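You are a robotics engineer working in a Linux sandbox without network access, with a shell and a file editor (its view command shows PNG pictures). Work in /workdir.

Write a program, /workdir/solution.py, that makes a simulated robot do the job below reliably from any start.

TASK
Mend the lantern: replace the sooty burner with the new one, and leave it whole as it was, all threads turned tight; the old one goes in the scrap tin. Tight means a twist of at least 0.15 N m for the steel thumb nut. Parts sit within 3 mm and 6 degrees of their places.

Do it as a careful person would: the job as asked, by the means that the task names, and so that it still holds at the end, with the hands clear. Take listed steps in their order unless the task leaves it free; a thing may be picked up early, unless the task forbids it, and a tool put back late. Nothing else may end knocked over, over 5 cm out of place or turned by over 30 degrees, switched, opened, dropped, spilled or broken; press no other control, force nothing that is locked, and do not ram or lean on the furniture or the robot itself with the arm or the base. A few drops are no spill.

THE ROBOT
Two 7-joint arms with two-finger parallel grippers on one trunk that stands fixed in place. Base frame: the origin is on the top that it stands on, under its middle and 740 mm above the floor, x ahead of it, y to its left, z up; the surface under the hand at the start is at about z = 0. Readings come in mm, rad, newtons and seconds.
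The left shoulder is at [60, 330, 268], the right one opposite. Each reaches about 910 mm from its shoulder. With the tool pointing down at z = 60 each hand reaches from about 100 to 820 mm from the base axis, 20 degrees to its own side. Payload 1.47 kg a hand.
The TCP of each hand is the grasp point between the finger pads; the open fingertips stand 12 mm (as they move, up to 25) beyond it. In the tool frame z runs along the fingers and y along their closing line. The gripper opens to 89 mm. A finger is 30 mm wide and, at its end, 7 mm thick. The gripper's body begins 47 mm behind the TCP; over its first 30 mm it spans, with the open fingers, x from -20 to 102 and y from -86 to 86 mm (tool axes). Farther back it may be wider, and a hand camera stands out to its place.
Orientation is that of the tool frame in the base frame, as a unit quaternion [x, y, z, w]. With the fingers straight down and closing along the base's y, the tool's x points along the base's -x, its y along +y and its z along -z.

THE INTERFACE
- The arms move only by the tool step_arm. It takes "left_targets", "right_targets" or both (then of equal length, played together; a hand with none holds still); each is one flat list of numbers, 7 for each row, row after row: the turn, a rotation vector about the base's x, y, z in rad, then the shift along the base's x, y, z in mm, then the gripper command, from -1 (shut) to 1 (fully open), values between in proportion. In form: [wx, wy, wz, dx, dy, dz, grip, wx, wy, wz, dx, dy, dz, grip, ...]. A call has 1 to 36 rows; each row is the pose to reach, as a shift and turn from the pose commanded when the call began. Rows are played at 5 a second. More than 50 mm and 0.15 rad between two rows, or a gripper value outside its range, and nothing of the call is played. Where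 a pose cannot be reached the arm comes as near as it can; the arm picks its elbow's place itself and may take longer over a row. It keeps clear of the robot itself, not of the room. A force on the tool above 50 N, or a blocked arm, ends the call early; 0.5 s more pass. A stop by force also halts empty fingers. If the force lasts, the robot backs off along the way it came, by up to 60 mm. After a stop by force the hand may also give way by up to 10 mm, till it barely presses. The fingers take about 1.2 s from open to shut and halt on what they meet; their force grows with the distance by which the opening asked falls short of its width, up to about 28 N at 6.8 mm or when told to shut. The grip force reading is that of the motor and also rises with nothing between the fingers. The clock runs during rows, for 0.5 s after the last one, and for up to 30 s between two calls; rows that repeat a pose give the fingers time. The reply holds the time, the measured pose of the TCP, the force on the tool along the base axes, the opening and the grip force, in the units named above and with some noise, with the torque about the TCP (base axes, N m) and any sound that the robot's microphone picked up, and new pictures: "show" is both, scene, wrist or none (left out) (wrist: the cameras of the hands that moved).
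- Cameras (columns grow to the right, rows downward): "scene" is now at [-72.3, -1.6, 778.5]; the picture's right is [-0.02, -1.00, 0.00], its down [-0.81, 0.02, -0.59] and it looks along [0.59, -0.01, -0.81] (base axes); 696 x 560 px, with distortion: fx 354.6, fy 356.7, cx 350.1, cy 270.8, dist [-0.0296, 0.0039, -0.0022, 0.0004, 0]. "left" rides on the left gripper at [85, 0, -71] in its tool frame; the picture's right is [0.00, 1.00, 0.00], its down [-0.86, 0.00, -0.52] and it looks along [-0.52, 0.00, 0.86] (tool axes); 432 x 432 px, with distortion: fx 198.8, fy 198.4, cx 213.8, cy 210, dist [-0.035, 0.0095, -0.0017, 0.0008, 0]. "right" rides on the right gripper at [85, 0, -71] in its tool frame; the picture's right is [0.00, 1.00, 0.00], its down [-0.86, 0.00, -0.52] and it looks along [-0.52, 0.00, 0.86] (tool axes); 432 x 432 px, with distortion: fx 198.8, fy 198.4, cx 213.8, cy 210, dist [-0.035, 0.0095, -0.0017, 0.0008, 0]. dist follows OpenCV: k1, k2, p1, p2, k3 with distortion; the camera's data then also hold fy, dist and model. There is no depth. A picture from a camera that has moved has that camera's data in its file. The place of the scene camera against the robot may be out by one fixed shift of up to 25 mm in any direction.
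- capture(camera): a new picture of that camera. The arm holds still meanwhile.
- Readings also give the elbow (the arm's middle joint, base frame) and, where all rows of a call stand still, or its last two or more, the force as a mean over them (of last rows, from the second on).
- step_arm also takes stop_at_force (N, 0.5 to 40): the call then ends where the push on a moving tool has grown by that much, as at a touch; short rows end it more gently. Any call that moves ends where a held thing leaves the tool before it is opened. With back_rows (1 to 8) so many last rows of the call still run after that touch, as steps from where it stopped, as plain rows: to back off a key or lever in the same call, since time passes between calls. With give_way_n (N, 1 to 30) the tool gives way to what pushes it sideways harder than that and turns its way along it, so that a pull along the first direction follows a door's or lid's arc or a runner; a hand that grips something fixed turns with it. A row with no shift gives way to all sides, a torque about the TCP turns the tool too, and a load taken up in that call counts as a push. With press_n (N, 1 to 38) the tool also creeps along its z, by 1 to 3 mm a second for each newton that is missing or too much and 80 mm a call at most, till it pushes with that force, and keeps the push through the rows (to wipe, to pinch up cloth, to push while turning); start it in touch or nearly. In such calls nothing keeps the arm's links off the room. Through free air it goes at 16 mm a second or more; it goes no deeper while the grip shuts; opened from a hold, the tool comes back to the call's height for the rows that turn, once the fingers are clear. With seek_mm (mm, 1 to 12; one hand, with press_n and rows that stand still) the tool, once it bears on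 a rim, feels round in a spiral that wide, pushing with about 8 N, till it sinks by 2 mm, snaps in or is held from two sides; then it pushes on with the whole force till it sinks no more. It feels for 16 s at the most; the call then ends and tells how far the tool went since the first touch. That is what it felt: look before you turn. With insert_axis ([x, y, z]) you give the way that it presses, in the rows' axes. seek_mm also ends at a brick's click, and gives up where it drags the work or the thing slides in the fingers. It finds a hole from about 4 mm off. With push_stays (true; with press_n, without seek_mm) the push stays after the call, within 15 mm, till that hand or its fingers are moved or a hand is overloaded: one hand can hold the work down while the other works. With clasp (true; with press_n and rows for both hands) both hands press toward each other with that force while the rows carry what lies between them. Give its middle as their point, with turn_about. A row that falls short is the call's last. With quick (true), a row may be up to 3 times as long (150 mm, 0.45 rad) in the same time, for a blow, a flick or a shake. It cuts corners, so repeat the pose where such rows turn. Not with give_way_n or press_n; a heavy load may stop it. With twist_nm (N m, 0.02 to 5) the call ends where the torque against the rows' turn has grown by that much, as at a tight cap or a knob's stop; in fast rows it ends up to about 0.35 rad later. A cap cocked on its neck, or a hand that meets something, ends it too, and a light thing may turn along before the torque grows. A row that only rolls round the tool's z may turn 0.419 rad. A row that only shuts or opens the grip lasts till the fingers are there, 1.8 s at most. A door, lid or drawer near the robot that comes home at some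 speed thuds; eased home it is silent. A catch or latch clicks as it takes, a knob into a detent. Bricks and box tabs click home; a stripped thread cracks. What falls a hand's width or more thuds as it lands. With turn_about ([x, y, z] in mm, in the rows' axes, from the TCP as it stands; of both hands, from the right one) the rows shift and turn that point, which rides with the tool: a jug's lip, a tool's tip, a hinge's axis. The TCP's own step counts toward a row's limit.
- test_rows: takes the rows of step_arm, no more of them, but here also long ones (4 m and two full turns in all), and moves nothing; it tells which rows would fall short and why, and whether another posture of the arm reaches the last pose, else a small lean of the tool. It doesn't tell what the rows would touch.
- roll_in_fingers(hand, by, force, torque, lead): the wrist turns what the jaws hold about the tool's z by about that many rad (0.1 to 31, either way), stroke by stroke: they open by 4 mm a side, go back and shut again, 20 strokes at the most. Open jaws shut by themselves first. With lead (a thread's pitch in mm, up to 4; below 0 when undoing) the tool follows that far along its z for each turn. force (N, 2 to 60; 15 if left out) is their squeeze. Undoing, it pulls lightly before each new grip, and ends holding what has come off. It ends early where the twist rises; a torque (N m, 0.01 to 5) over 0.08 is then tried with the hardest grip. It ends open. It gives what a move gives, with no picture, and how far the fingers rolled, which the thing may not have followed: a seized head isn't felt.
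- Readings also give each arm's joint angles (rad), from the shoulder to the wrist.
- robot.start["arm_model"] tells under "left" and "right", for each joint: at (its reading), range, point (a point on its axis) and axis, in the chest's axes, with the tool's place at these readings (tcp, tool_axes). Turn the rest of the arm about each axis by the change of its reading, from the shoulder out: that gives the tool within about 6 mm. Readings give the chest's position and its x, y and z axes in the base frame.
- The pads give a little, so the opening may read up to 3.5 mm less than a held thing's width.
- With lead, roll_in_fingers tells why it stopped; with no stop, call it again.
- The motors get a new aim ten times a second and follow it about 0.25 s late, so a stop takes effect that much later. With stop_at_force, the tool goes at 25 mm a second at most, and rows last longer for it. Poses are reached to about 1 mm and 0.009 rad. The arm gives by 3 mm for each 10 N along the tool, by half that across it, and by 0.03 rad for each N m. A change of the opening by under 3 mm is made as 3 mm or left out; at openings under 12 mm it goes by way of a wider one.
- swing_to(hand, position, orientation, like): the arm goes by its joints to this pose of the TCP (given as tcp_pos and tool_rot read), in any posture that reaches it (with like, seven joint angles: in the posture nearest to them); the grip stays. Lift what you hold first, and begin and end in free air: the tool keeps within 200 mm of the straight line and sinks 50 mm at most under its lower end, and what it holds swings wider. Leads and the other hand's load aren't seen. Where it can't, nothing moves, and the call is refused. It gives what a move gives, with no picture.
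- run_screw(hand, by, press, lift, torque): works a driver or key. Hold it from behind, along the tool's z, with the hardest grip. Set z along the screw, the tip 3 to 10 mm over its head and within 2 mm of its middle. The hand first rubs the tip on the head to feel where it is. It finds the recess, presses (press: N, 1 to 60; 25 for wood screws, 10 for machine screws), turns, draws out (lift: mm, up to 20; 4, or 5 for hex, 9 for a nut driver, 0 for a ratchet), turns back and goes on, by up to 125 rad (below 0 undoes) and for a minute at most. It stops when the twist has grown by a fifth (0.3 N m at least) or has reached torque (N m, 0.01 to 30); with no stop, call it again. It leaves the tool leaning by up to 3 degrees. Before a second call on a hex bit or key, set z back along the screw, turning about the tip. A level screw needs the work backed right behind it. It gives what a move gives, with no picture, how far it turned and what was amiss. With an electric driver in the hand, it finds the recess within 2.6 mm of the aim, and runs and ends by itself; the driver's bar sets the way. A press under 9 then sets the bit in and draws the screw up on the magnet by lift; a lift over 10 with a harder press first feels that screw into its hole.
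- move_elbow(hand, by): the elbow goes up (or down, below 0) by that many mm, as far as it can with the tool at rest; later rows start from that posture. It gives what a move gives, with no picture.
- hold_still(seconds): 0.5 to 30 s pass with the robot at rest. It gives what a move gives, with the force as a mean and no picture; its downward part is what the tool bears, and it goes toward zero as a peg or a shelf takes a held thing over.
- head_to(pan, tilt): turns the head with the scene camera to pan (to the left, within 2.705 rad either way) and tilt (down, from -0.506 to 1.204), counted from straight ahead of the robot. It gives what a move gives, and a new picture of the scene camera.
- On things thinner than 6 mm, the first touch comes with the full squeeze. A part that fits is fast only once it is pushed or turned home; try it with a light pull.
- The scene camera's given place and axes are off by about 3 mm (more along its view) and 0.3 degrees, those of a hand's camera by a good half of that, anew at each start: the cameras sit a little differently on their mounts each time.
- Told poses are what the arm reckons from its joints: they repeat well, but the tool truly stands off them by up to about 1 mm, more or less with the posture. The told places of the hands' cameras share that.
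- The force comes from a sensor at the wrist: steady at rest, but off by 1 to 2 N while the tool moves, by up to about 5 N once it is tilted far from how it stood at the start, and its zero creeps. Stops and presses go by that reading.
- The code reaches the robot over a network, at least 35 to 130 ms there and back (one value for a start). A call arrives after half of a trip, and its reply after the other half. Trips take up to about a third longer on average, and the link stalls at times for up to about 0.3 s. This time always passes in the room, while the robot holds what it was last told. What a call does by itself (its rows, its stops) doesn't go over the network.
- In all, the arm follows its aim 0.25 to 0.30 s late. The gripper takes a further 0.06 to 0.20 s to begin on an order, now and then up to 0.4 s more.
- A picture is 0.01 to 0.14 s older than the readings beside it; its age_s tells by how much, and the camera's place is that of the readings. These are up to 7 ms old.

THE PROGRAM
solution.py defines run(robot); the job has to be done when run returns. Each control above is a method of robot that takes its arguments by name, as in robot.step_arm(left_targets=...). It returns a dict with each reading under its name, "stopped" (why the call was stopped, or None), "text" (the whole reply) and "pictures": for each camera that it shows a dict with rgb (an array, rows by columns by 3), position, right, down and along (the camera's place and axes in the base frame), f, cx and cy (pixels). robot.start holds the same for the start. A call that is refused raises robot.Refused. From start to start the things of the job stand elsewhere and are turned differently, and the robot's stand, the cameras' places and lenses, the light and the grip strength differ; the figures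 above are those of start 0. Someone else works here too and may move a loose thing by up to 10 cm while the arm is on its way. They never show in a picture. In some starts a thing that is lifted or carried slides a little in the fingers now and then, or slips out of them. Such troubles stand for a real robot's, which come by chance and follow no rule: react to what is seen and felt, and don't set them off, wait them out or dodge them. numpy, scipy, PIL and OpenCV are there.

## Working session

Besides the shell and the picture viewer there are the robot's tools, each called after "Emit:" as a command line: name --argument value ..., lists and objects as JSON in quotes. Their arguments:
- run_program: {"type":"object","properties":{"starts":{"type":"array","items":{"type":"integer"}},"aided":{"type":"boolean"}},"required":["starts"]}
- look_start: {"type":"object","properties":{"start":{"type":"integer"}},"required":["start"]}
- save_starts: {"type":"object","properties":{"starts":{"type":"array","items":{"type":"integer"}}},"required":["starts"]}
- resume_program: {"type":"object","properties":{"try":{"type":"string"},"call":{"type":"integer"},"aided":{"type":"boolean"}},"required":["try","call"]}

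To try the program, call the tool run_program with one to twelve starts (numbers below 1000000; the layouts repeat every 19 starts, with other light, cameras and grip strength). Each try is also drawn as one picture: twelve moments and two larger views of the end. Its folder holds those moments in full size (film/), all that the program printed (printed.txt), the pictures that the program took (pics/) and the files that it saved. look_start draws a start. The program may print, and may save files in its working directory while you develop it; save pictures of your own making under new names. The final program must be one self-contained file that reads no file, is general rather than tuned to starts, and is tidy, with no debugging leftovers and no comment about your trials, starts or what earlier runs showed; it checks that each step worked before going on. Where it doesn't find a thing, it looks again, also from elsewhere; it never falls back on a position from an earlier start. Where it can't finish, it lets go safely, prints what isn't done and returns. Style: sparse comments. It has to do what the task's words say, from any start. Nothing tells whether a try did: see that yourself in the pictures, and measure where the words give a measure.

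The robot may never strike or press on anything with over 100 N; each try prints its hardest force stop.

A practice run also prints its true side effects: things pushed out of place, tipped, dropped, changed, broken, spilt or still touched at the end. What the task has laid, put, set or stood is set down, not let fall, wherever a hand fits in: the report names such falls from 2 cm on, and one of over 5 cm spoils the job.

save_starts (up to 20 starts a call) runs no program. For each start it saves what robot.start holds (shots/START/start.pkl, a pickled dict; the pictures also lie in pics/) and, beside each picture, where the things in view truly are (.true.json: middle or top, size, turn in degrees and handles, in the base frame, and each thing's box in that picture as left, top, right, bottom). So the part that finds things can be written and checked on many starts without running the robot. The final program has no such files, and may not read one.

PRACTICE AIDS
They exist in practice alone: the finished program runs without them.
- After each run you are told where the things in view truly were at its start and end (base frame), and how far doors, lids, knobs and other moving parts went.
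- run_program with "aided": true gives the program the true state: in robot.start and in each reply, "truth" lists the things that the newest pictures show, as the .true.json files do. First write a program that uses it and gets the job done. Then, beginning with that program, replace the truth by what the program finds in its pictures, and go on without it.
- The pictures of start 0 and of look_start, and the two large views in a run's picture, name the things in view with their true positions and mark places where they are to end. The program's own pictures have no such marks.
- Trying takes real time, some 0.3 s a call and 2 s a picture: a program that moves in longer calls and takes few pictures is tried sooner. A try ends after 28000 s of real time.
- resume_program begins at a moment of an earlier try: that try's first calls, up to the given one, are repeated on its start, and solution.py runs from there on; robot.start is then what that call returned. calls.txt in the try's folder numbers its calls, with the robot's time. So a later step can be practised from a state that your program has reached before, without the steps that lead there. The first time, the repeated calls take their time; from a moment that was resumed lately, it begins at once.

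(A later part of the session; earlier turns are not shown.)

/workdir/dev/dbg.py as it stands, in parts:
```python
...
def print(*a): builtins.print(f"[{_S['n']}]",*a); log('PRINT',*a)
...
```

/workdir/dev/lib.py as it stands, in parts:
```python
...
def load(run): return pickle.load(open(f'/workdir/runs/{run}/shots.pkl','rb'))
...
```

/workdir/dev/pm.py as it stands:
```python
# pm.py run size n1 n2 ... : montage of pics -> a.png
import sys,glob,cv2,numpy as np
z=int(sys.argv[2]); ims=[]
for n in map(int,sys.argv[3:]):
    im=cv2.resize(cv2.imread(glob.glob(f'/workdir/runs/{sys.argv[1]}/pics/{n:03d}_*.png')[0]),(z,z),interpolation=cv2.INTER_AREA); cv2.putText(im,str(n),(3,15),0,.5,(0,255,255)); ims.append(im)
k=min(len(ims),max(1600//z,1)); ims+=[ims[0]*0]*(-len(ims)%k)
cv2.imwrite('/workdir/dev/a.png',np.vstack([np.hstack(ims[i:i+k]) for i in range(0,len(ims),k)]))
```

View /workdir/dev/a.png

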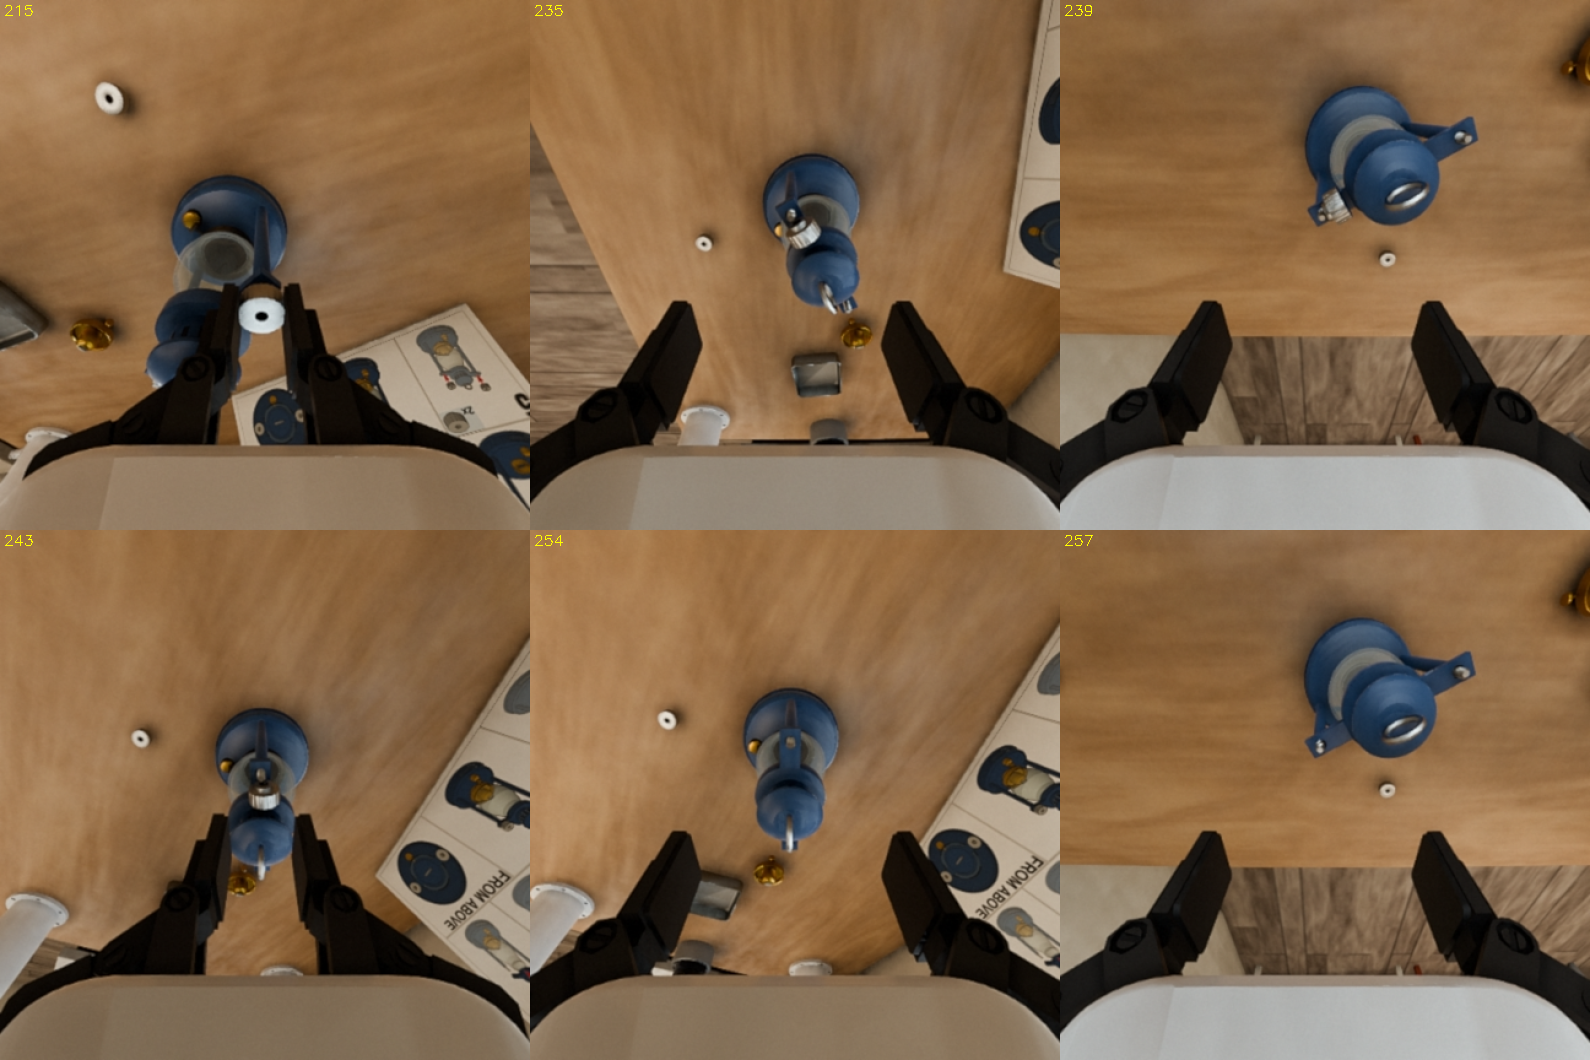

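```bash
cd /workdir; python dev/pm.py 039_start418 530 260 263 268 277 281 286 335 339 343; ls -la --time-style=full-iso runs/039_start418/pics/2[3-9]*.png | cut -c30-; cat runs/039_start418/pics/254_left.json
```

```text
55 1970-01-01 00:00:00.000000000 +0000 runs/039_start418/pics/235_left.png
92 1970-01-01 00:00:00.000000000 +0000 runs/039_start418/pics/239_left.png
38 1970-01-01 00:00:00.000000000 +0000 runs/039_start418/pics/243_left.png
96 1970-01-01 00:00:00.000000000 +0000 runs/039_start418/pics/254_left.png
65 1970-01-01 00:00:00.000000000 +0000 runs/039_start418/pics/257_left.png
65 1970-01-01 00:00:00.000000000 +0000 runs/039_start418/pics/260_left.png
33 1970-01-01 00:00:00.000000000 +0000 runs/039_start418/pics/263_left.png
55 1970-01-01 00:00:00.000000000 +0000 runs/039_start418/pics/268_left.png
52 1970-01-01 00:00:00.000000000 +0000 runs/039_start418/pics/277_left.png
68 1970-01-01 00:00:00.000000000 +0000 runs/039_start418/pics/281_left.png
57 1970-01-01 00:00:00.000000000 +0000 runs/039_start418/pics/286_left.png
94 1970-01-01 00:00:00.000000000 +0000 runs/039_start418/pics/289_scene.png
49 1970-01-01 00:00:00.000000000 +0000 runs/039_start418/pics/290_scene.png
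06 1970-01-01 00:00:00.000000000 +0000 runs/039_start418/pics/291_scene.png
85 1970-01-01 00:00:00.000000000 +0000 runs/039_start418/pics/292_scene.png
47 1970-01-01 00:00:00.000000000 +0000 runs/039_start418/pics/293_scene.png
52 1970-01-01 00:00:00.000000000 +0000 runs/039_start418/pics/297_left.png
{"position": [748.3, 132.1, 332.1], "right": [0.5011, -0.8654, 0.0004], "down": [-0.7401, -0.4283, 0.5185], "along": [-0.4485, -0.2601, -0.8552], "f": 198.8, "cx": 213.8, "cy": 210.0, "fy": 198.4, "dist": [-0.035, 0.0095, -0.0017, 0.0008, 0], "model": "radial", "age_s": 0.042}
```

View /workdir/dev/a.png

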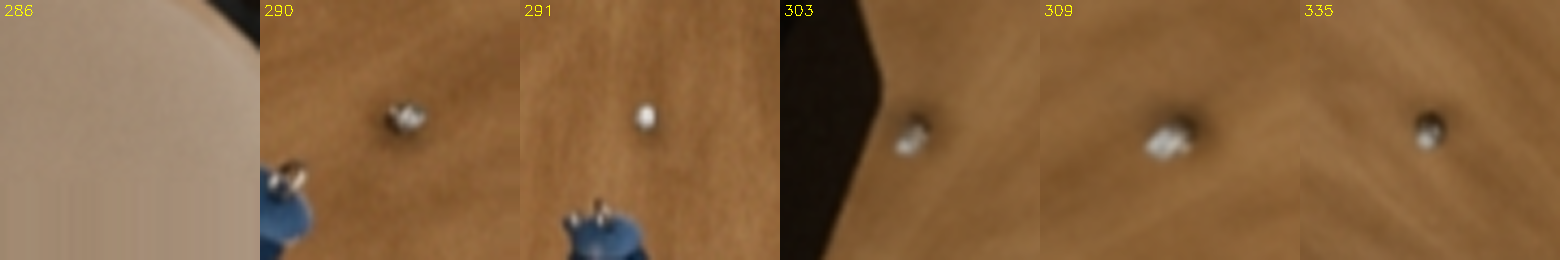

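```bash
cd /workdir; cat > /tmp/q.py <<'E'
import json,numpy as np,cv2,glob
d='runs/039_start418/pics/'
c=json.load(open(d+'335_left.json'))
px=np.array([[[262*432/530,(1455-1060)*432/530]]])
K=lambda c:np.array([[c['f'],0,c['cx']],[0,c['fy'],c['cy']],[0,0,1]])
u=cv2.undistortPoints(px,K(c),np.array(c['dist']))[0,0]
r=u[0]*np.array(c['right'])+u[1]*np.array(c['down'])+np.array(c['along']); p=np.array(c['position'])
P=p+r*(10-p[2])/r[2]; print(P)
ims=[]
for f in sorted(glob.glob(d+'*.json')):
    n=int(f.split('/')[-1].split('_')[0])
    if not 200<n<345: continue
    c=json.load(open(f)); R=np.array([c['right'],c['down'],c['along']]); q=R@(P-c['position'])
    if q[2]<0: continue
    uv=cv2.projectPoints(q[None],np.zeros(3),np.zeros(3),K(c),np.array(c['dist']))[0][0,0]
    im=cv2.imread(f[:-4]+'png')
    if 0<uv[0]<im.shape[1] and 0<uv[1]<im.shape[0]:
        t=cv2.resize(cv2.getRectSubPix(im,(60,60),tuple(uv)),(260,260),interpolation=cv2.INTER_CUBIC); cv2.putText(t,str(n),(3,15),0,.5,(0,255,255)); ims.append(t)
ims+=[ims[0]*0]*(-len(ims)%6)
cv2.imwrite('dev/a.png',np.vstack([np.hstack(ims[i:i+6]) for i in range(0,len(ims),6)]))
E
python /tmp/q.py; cat src/30_room.py
```

```text
[1038.56252974   59.8929773    10.        ]


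# ---------------------------------------------------------------- the table seen from above

CELL = 5.0
GRID = np.stack(np.meshgrid(np.arange(-600, 1150, CELL), np.arange(-1100, 1100, CELL), indexing="ij"), -1)


def on_grid(layer, points):
    cells = np.clip((np.asarray(points)[..., :2] - GRID[0, 0]) / CELL, 0, np.array(GRID.shape[:2]) - 1)
    return sample(layer, cells[..., ::-1])


class Plan:
    """Views laid onto a level plane, with their tones counted from those of the wood near a point."""

    def __init__(self, views, height=0.0, near=(150, 0)):
        points = np.dstack([GRID, np.full(GRID.shape[:2], height)])
        tones, seen = [], []
        for view in views:
            local = apply(inverse(view.camera), points)
            pixels = view.pixels(local)
            tones.append(sample(np.log(cv2.GaussianBlur(view.rgb, (0, 0), 0.8) + 8) @ TONES, pixels))
            seen.append((sample(view.clear, pixels) > 0.99) & (local[..., 2] > 0.5 * norm(local))
                        & (norm(local) < 2.2 * view.camera[2, 3]))
        self.tones, self.seen = np.array(tones), np.array(seen)
        for mount in {view.mount for view in views}:
            own = [view.mount is mount for view in views]
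            wood = self.tones[own][self.seen[own] & (norm(GRID - near) < 300)]
            self.tones[own] -= np.median(wood, 0) if len(wood) else 0
            self.seen[own] &= len(wood) > 800

    def share(self, colour):
        """For each cell, the share of the views seeing it in which it has that colour."""
        light, warm, green = np.moveaxis(self.tones, -1, 0)
        has = {"wood": (warm > -0.16) & (light > -1.1),
               "blue": (warm < -0.7) & (light < 0.25),
               "brass": green > 0.2,
               "grey": (warm < -0.22) & (warm > -0.8) & (light > -1.0),
               "glass": (warm < -0.11) & (warm > -0.9) & (light > -0.5),
               "soot": (light < -0.7) & (warm < 0) & (warm > -0.7)}[colour]
        return self.mean(has)

    def mean(self, layers):
        return ((layers * self.seen).sum(0) / np.maximum(self.seen.sum(0), 1)).astype(np.float32)

    def patches(self, colour, radius, weights):
        """The likeliest middles of a patch of that colour and size with wood around it."""
        offsets = np.arange(-radius - 35, radius + 36, CELL)
        distance = np.hypot(*np.meshgrid(offsets, offsets))
        known = self.seen.any(0).astype(np.float32)

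        def around(layer, kernel):
            kernel = (kernel / kernel.sum()).astype(np.float32)
            return cv2.filter2D(layer, -1, kernel) / np.maximum(cv2.filter2D(known, -1, kernel), 0.6)

        inside = self.share(colour)
        score = around(inside, distance < radius) * weights
        score *= around(self.share("wood") * (1 - inside), abs(distance - radius - 22) < 12) ** 2
        peaks = (score == maximum_filter(score, int(2 * radius / CELL))) & (score > 0.04)
        return list(GRID[peaks][np.argsort(-score[peaks])[:4]])


class Room:
    """The table's edges, which of them may be walls, and what stands on it besides the job's things."""

    CLUTTER_HEIGHT = 280

    def __init__(self, views, robot_balls):
        plan = Plan(views)
        self.edges = self.find_edges(plan)
        # An edge that a shoulder's sweep, the head or an arm overhangs cannot be a wall.
        overhangs = np.vstack([*[(*foot, 0, 125) for foot in FOOT.values()], (-160, 0, 0, 45),
                               robot_balls - (0, 0, 0, 35)])
        self.walls = self.edges[(self.inside(overhangs, self.edges) > overhangs[:, 3:]).all(0)]
        self.margin = self.inside(GRID, self.edges).min(-1).astype(np.float32)
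        warm = plan.mean(plan.tones[..., 1])
        clutter = (warm < -0.22) & (plan.share("wood") < 0.3) & (self.margin > 25)
        labels = cv2.connectedComponents(cv2.medianBlur(clutter.astype(np.uint8), 5))[1]
        cores = cv2.blur((clutter & (warm < -0.33)).astype(np.float32), (11, 11)) > 0.85
        bulky = np.isin(labels, labels[cores]) & (labels > 0)
        self.free = CELL * cv2.distanceTransform((~bulky).astype(np.uint8), cv2.DIST_L2, 5).clip(0, 200)

    def from_walls(self, some_balls):
        """The room between balls and the walls. What juts from a wall is only seen, as clutter, where it is low."""
        jutting = 30 * (some_balls[..., 2] > self.CLUTTER_HEIGHT + 60)
        return self.inside(some_balls, self.walls).min(-1, initial=1e3) - some_balls[..., 3] - jutting

    @staticmethod
    def inside(points, edges):
        return edges[:, 2] - points[..., :2] @ edges[:, :2].T

    @staticmethod
    def find_edges(plan):
        """Four rows of outward normal and distance: the nearest long lines at which the wood ends."""
        known = cv2.erode(plan.seen.any(0).astype(np.uint8), np.ones((7, 7))) > 0
        light, warm = (cv2.GaussianBlur(plan.mean(plan.tones[..., k]), (0, 0), 1.2) for k in (0, 1))
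        known &= cv2.dilate(warm, np.ones((5, 5))) > -0.12
        points = GRID[known]
        light_slope, warm_slope = (np.stack(np.gradient(layer), -1)[known] for layer in (light, warm))

        def votes(angle, among=slice(None)):
            normal = np.array([np.cos(angle), np.sin(angle)])
            drop = np.clip((0.25 * abs(light_slope @ normal) - warm_slope @ normal - 0.012) / 0.02, 0, 1)
            bins = np.clip((points @ normal / CELL + 0.5).astype(int), 0, 299)[among]
            share = np.bincount(bins, drop[among], 300) / (maximum_filter(np.bincount(bins, minlength=300), 5) + 20)
            share[:int((max(foot @ normal for foot in [*FOOT.values(), np.zeros(2)]) + 30) / CELL)] = 0
            return gaussian_filter1d(share, 0.8)

        angle = max(np.arange(0, 90, 1.0) * DEG, key=lambda a: sum(votes(a + k * np.pi / 2).max() for k in range(4)))
        angles = angle + np.arange(4) * np.pi / 2
        edges = np.c_[np.cos(angles), np.sin(angles), [CELL * votes(a).argmax() for a in angles]]
        for k in (0, 1, 2, 3) * 2:
            share = votes(angles[k], (Room.inside(points, edges[[k - 1, k - 3]]) > 0).all(1))
            peaks = np.flatnonzero((share == maximum_filter(share, 9)) & (share > max(0.7 * share.max(), 0.42)))
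            edges[k, 2] = CELL * peaks[0] if len(peaks) else 1100
        return edges
```

View /workdir/dev/a.png

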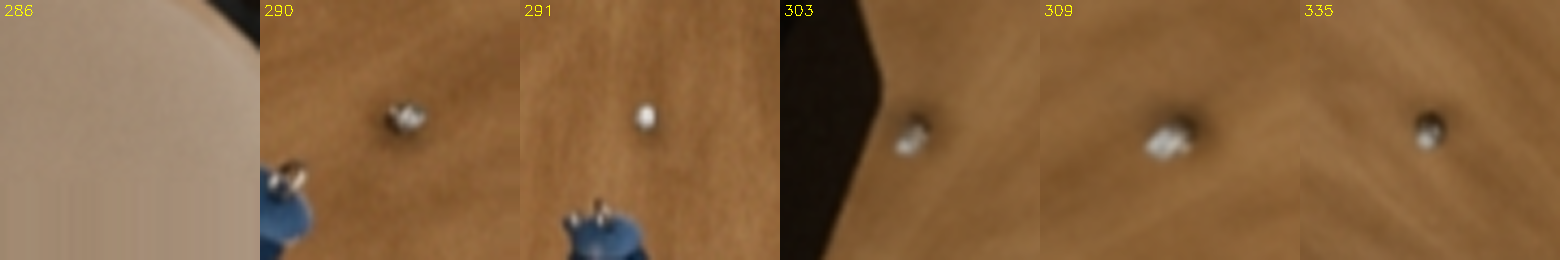

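```bash
cd /workdir; cat dev/mk.py; ls -t dev | head -40; sed -n 180,212p runs/039_start418/calls.txt; head -3 runs/039_start418/calls.txt
```

```text
# python dev/mk.py [final] | [run call] [probe.py]
import sys,glob,pickle,zlib,base64
a=sys.argv[1:]; s=''.join(open(f).read() for f in sorted(glob.glob('/workdir/src/*.py')))
if a[:1]!=['final']:
    extra=open(a.pop()).read() if a and a[-1].endswith('.py') else ''
    s+=open('/workdir/dev/dbg.py').read()
    if a:
        r=pickle.load(open(f'/workdir/runs/{a[0]}/rec.pkl','rb')); name,st=r['states'][int(a[1])]
        d=dict(name=name,state=st,room=r['room'],n=int(a[1]),pics={h:{k:v for k,v in r['start']['pictures'][h].items() if k!='rgb'} for h in('left','right')})
        s+=f"import zlib,base64\nRESUME=zlib.decompress(base64.b64decode({base64.b64encode(zlib.compress(pickle.dumps(d)))!r}))\n"
    else: s+="RESUME=None\n"
    s+=extra
open('/workdir/solution.py','w').write(s); compile(s,'s','exec'); print(len(s))
a.png
pm.py
e38.py
e37.py
z2.py
z1.py
e36.py
y9.py
e35.py
y8.py
y7.py
y6.py
y5.py
q3.py
e34.py
y4.py
y2.py
e33.py
e32.py
y3.py
e31.py
e30.py
y1.py
u7.py
q2.py
u6.py
e29.py
x9.py
x8.py
e28.py
x7.py
x6.py
x5.py
sh.py
dbg.py
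e27.py
e26.py
x4.py
e25.py
x3.py
180 364.5 s capture
181 367.8 s step_arm
182 370.1 s step_arm
183 373.9 s step_arm
184 375.4 s step_arm
185 378.6 s step_arm
186 381.2 s step_arm
187 384.9 s step_arm
188 386.7 s step_arm
189 388.4 s step_arm
190 391.2 s step_arm
191 392.7 s step_arm
192 394.7 s step_arm
193 396.4 s step_arm
194 397.4 s step_arm
195 399.0 s step_arm
196 401.3 s swing_to
197 402.2 s step_arm
198 404.2 s step_arm
199 404.3 s capture
200 407.0 s swing_to
201 407.8 s step_arm
202 407.9 s capture
203 411.7 s swing_to
204 412.5 s step_arm
205 414.1 s step_arm
206 414.2 s capture
207 415.4 s step_arm
208 418.6 s step_arm
209 421.1 s step_arm
210 422.5 s step_arm
211 423.8 s step_arm
212 425.2 s step_arm
1 2.5 s head_to
2 4.3 s head_to
3 6.1 s head_to
```

```bash
cd /workdir; cat src/20_sight.py; sed -n 1,100p src/10_shapes.py
```

```text
# ---------------------------------------------------------------- fitting shapes to pictures

FAR = 1e4


class Mount:
    """How a camera truly sits against its told place: a shift and a turn in its own axes."""

    def __init__(self, shift, turn):
        self.error = np.zeros(6)
        self.certainty = np.diag([shift ** -2.0] * 3 + [turn ** -2.0] * 3)


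class View:
    """A picture with its camera. `screens` are (solids, pose) pairs that may hide other things."""

    def __init__(self, picture, mount, screens=()):
        self.rgb = np.asarray(picture["rgb"], np.float32)
        self.tones = np.log(self.rgb + 40) @ TONES
        self.told = np.eye(4)
        self.told[:3] = np.array([picture[key] for key in ("right", "down", "along", "position")]).T
        self.focal = np.array([picture["f"], picture.get("fy", picture["f"])])
        self.centre = np.array([picture["cx"], picture["cy"]])
        self.dist = picture.get("dist", (0, 0, 0, 0, 0))
        self.mount, self.screens = mount, list(screens)
        self.range = np.full(self.rgb.shape[:2], FAR, np.float32)       # how far each pixel sees past the robot

    @property
    def camera(self):
        return self.told @ pose(self.mount.error[:3], self.mount.error[3:])

    def pixels(self, local):
        depth = np.maximum(local[..., 2], 1e-3)
        x, y = np.clip(local[..., 0] / depth, -3, 3), np.clip(local[..., 1] / depth, -3, 3)
        k1, k2, p1, p2, k3 = self.dist
        r2 = np.minimum(x * x + y * y, 3)
        k = 1 + r2 * (k1 + r2 * (k2 + r2 * k3))
        bent = np.stack([x * k + 2 * p1 * x * y + p2 * (r2 + 2 * x * x),
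                         y * k + p1 * (r2 + 2 * y * y) + 2 * p2 * x * y], -1)
        return bent * self.focal + self.centre

    def project(self, points):
        return self.pixels(apply(inverse(self.camera), points))

    def paint(self, mask, points, value=0.0):
        local = apply(inverse(self.camera), points)
        local = local[local[:, 2] > 0.25 * norm(local)]
        if len(local) > 2:
            cv2.fillConvexPoly(mask, cv2.convexHull(self.pixels(local).round().astype(np.int32)), value)

    def blank(self, robot_balls):
        """Leave out the parts of the picture that show the robot."""
        distances = norm(robot_balls[:, :3] - self.camera[:3, 3]) - robot_balls[:, 3]
        for k in np.argsort(-distances):
            self.paint(self.range, robot_balls[k, :3] + (1.2 * robot_balls[k, 3] + 4) * SPHERE, float(distances[k]))

    def behind(self, screens):
        view = copy(self)
        view.screens = self.screens + screens
        return view

    @property
    def clear(self):
        mask = (self.range == FAR).astype(np.float32)
        for solids, T in self.screens:
            for solid in solids:
                self.paint(mask, apply(T, solid.points))
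        return mask


SPHERE = np.array([(*(np.cos(rise) * c), np.sin(rise)) for rise in np.arange(-75, 76, 25) * DEG for c in circle(14)])
# From red, green and blue to brightness, warmth and greenness.
TONES = np.array([[1 / 3, 1, -1], [1 / 3, 0, 2], [1 / 3, -1, -1]], np.float32)


def sample(image, pixels):
    flat = pixels.reshape(-1, 2).astype(np.float32)
    grid = np.resize(flat, (len(flat) // 1024 + 1, 1024, 2))
    values = cv2.remap(image, grid, None, cv2.INTER_LINEAR)
    return values.reshape(-1, *image.shape[2:])[:len(flat)].reshape(pixels.shape[:-1] + image.shape[2:])


def hidden(solids, eye, points):
    """Which points lie behind one of the solids, seen from eye."""
    covered = np.zeros(len(points), bool)
    for solid in solids:
        if solid.planes is None:
            continue
        rate = (points - eye) @ solid.planes[:, :3].T + 1e-9
        cross = -(solid.planes[:, :3] @ eye + solid.planes[:, 3] + 0.25) / rate
        enter = np.where(rate < 0, cross, 0).max(1)
        leave = np.where(rate > 0, cross, 1).min(1)
        covered |= np.maximum(enter, 0) < np.minimum(leave, 1)
    return covered


class Outline:
    """Points on the visible outlines of a shape, in its own frame, with their normals in the picture."""

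    def __init__(self, shape, T, view, spacing=2.5):
        to_camera = inverse(view.camera) @ T
        rows, looks = [np.zeros((0, 6))], []
        for solid in shape:
            local = apply(to_camera, solid.points)
            if solid.look is None or local[:, 2].min() < 5:
                continue
            order = cv2.convexHull((1e3 * local[:, :2] / local[:, 2:]).astype(np.float32), returnPoints=False)[:, 0]
            order = np.append(order, order[0])
            corners = solid.points[order]
            run = np.append(0, np.cumsum(norm(np.diff(view.pixels(local[order]), axis=0)) + 1e-6))
            stops = np.arange(spacing / 2, run[-1], spacing)
            side = np.searchsorted(run, stops) - 1
            along = corners[side + 1] - corners[side]
            points = corners[side] + along * ((stops - run[side]) / np.diff(run)[side])[:, None]
            way = view.pixels(apply(to_camera, points + 0.01 * along)) - view.pixels(apply(to_camera, points))
            way /= norm(way)[:, None] + 1e-12
            rows.append(np.c_[points, way[:, 1], -way[:, 0], np.full(len(points), solid.weight)])
            looks += [solid.look] * len(points)
        rows = np.vstack(rows)
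        eye, world = view.camera[:3, 3], apply(T, rows[:, :3])
        own_eye, looks = apply(inverse(T), eye), np.array(looks, str)
        beyond = np.where(np.isin(looks, ("dark", "glass")), 3.0, 1.0)[:, None]
        keep = ~hidden(shape, own_eye, own_eye + beyond * (rows[:, :3] - own_eye))
        self.whole = rows[keep, 5].sum()
        for solids, S in view.screens:
            keep &= ~hidden(solids, apply(inverse(S), eye), apply(inverse(S), world))
        pixels = view.project(world)
        for reach in (-3, 3):
            keep &= sample(view.range, (pixels + reach * rows[:, 3:5]).round()) > norm(world - eye)
        self.view, self.looks = view, looks[keep]
        self.points, self.normals, self.weights = rows[keep, :3], rows[keep, 3:5], rows[keep, 5]

    def strength(self, step, bend):
        """How well changes of tone across the outline (step: outward slope) suit each point's look."""
        light, warm, green = np.moveaxis(step, -1, 0)
        anything = np.sqrt(light ** 2 + warm ** 2 + green ** 2)
        kinds = {"blue": np.maximum(warm, 0) + 0.25 * abs(light),
                 "pale": 1.5 * np.maximum(warm, 0),
                 "glass": 4 * np.maximum(warm, 0),
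                 "brass": 0.6 * np.maximum(-warm - green, 0) + 0.5 * abs(light),
                 "hole": np.maximum(light, 0),
                 "dark": np.maximum(light, 0),
                 "line": 4 * np.maximum(-bend[..., 0], 0)}
        for look, value in kinds.items():
            anything = np.where(self.looks == look, value, anything)
        return anything

    def match(self, poses, blur):
        """Mean edge strength under the outline for each of many poses."""
        tones = cv2.GaussianBlur(self.view.tones, (0, 0), blur)
        to_camera = inverse(self.view.camera) @ poses
        pixels = self.view.pixels(self.points @ to_camera[:, :3, :3].transpose(0, 2, 1) + to_camera[:, None, :3, 3])
        reach = self.normals * (0.6 + blur)
        inner, middle, outer = (sample(tones, pixels + k * reach) for k in (-1, 0, 1))
        strength = self.strength(outer - inner, outer + inner - 2 * middle)
        return strength / (strength + 0.15) @ self.weights

    def offsets(self, T, reach):
        """How far the nearest clear edge lies from each point, in pixels, and how clear it is."""
        steps = np.arange(-reach - 2, reach + 2.1, 0.5)
        pixels = self.view.project(apply(T, self.points)) + steps[:, None, None] * self.normals
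        along = self.normals[:, ::-1] * (1, -1)
        colours = sum(sample(self.view.rgb, pixels + k * along) for k in (-1, 0, 1)) / 3 + 40
        tones = (colours / colours.mean(0) - 1) @ TONES
        strength = self.strength(2 * gaussian_filter1d(tones, 1.4, 0, 1, mode="nearest"),
                                 4 * gaussian_filter1d(tones, 1.9, 0, 2, mode="nearest"))
        peaks = strength[1:-1] * ((strength[1:-1] >= strength[2:]) & (strength[1:-1] > strength[:-2]))
        best = np.argmax(np.sqrt(peaks) * np.exp(-0.7 * (steps[1:-1, None] / reach) ** 2), 0)
        index = np.arange(len(best))
        before, top, after = (strength[best + k, index] for k in (0, 1, 2))
        fine = np.clip(0.25 * (after - before) / (2 * top - before - after + 1e-9), -0.25, 0.25)
        top = peaks[best, index]
        return steps[best + 1] + fine, top ** 2 / (top ** 2 + 0.04 ** 2)


def search(shape, T, views, span, step, yaws=(0.0,)):
    """The best of the poses on a level grid about T."""
    shifts = np.arange(-span, span + step / 2, step)
    best, best_score = T, -1.0
    for yaw in yaws:
        middle = spun(T, yaw)
        poses = np.repeat(middle[None], len(shifts) ** 2, 0)
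        poses[:, :2, 3] += list(product(shifts, shifts))
        score, weight = np.zeros(len(poses)), 5.0
        for view in views:
            blur = max(0.5, 0.45 * step * view.focal[0] / gap(view.camera, T))
            outline = Outline(shape, middle, view, 2.5 + blur)
            if len(outline.points):
                score += outline.match(poses, blur)
                weight += outline.weights.sum()
        if score.max() / weight > best_score:
            best, best_score = poses[score.argmax()], score.max() / weight
    return best, best_score


def refine(shape, T, views, freedom=(50, 50, 0, 0, 0, 1), reaches=(4, 3, 2, 1.5, 1.5), calibrate=False):
    """Draw the outline onto the pictures' edges. Returns the pose and the share of it that is met.

    freedom: how far the pose may be off, as shifts along and turns about its own axes.
    calibrate: the views are of one camera, whose mount is fitted too.
    """
    mount = views[0].mount
    prior = np.zeros((13, 13))
    prior[:6, :6] = np.diag((np.array(freedom, float) + 1e-6) ** -2)
    prior[6:12, 6:12] = mount.certainty if calibrate else 1e12 * np.eye(6)
    prior[12, 12] = 0.3 ** -2
    total, quality = np.zeros(13), 0.0
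    for reach in reaches:
        normal, pull, met, seen, whole = prior.copy(), -prior @ total, 0.0, 0.0, 0.0
        for view in views:
            outline = Outline(shape, T, view)
            whole += outline.whole
            if len(outline.points) < 4:
                continue
            offset, clear = outline.offsets(T, reach)
            offset -= total[12]
            to_camera = inverse(view.camera) @ T
            local = apply(to_camera, outline.points)
            slope = ((view.pixels(local[:, None] + 0.01 * np.eye(3)) - view.pixels(local)[:, None])
                     * outline.normals[:, None]).sum(-1) / 0.01
            own = slope @ to_camera[:3, :3]
            rows = np.c_[own, np.cross(outline.points, own), -slope, -np.cross(local, slope), np.ones(len(own))]
            weight = outline.weights * clear / (1 + (offset / (0.4 * reach)) ** 2) / 1.5 ** 2
            normal += rows.T @ (rows * weight[:, None])
            pull += rows.T @ (weight * offset)
            met += outline.weights @ (clear * (abs(offset) < 1.2))
            seen += outline.weights.sum()
        change = np.linalg.solve(normal, pull)
        total += change
        T = T @ pose(change[:3], change[3:6])
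        if calibrate:
            mount.error = mount.error + change[6:12]
        quality = met / max(seen, 0.35 * whole, 1e-6)
    if calibrate:
        mount.certainty = inverse(inverse(normal)[6:12, 6:12])
    return T, quality
"""Mend the lantern: take it apart, swap the burner, build it up again and tighten the nuts.

Lengths are in mm and angles in rad. A pose is a 4x4 matrix in the base frame.
"""
from copy import copy
from dataclasses import dataclass, field, replace
from functools import partial
from itertools import islice, product

import cv2
import numpy as np
from scipy.ndimage import gaussian_filter1d, maximum_filter
from scipy.sparse.csgraph import dijkstra
from scipy.spatial import ConvexHull
from scipy.spatial.distance import cdist
from scipy.spatial.transform import Rotation

DEG = np.pi / 180
UP = np.array([0.0, 0.0, 1.0])
HANDS = ("left", "right")


class Trouble(Exception):
    """A step did not work."""


# ---------------------------------------------------------------- poses

def norm(v):
    return np.linalg.norm(v, axis=-1)


def wrap(angle):
    return (angle + np.pi) % (2 * np.pi) - np.pi


def pose(shift=(0, 0, 0), turn=(0, 0, 0)):
    T = np.eye(4)
    T[:3, :3] = cv2.Rodrigues(np.array(turn, float))[0]
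    T[:3, 3] = shift
    return T


def standing(x, y, z=0.0, yaw=0.0):
    return pose((x, y, z), (0, 0, yaw))


def downward(x, y, z, yaw=0.0, lean=0.0):
    """Tool pose with the fingers down and the camera toward yaw; lean tips the fingers that way."""
    return standing(x, y, z, yaw) @ pose(turn=(np.pi, 0, 0)) @ pose(turn=(0, lean, 0))


def raised(T, dz):
    return pose((0, 0, dz)) @ T


def spun(T, angle):
    """T turned about the upright through its own origin."""
    return pose(T[:3, 3], (0, 0, angle)) @ pose(-T[:3, 3]) @ T


def backed(tool, distance):
    return tool @ pose((0, 0, -distance))


def yaw_of(T):
    return np.arctan2(T[1, 0], T[0, 0])


def tilt_of(T):
    return np.arccos(np.clip(T[2, 2], -1, 1))


def turn_between(A, B):
    return Rotation.from_matrix(B[:3, :3] @ A[:3, :3].T).as_rotvec()


def between(A, B, share):
    T = pose(turn=share * turn_between(A, B)) @ A
    T[:3, 3] = A[:3, 3] + share * (B[:3, 3] - A[:3, 3])
    return T


def gap(A, B):
    return norm(A[:3, 3] - B[:3, 3])


def apply(T, points):
    return np.asarray(points, float) @ T[:3, :3].T + T[:3, 3]


def circle(n):
    angles = np.arange(n) * 2 * np.pi / n
    return np.stack([np.cos(angles), np.sin(angles)], -1)


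inverse = np.linalg.inv


# ---------------------------------------------------------------- shapes of the parts
```

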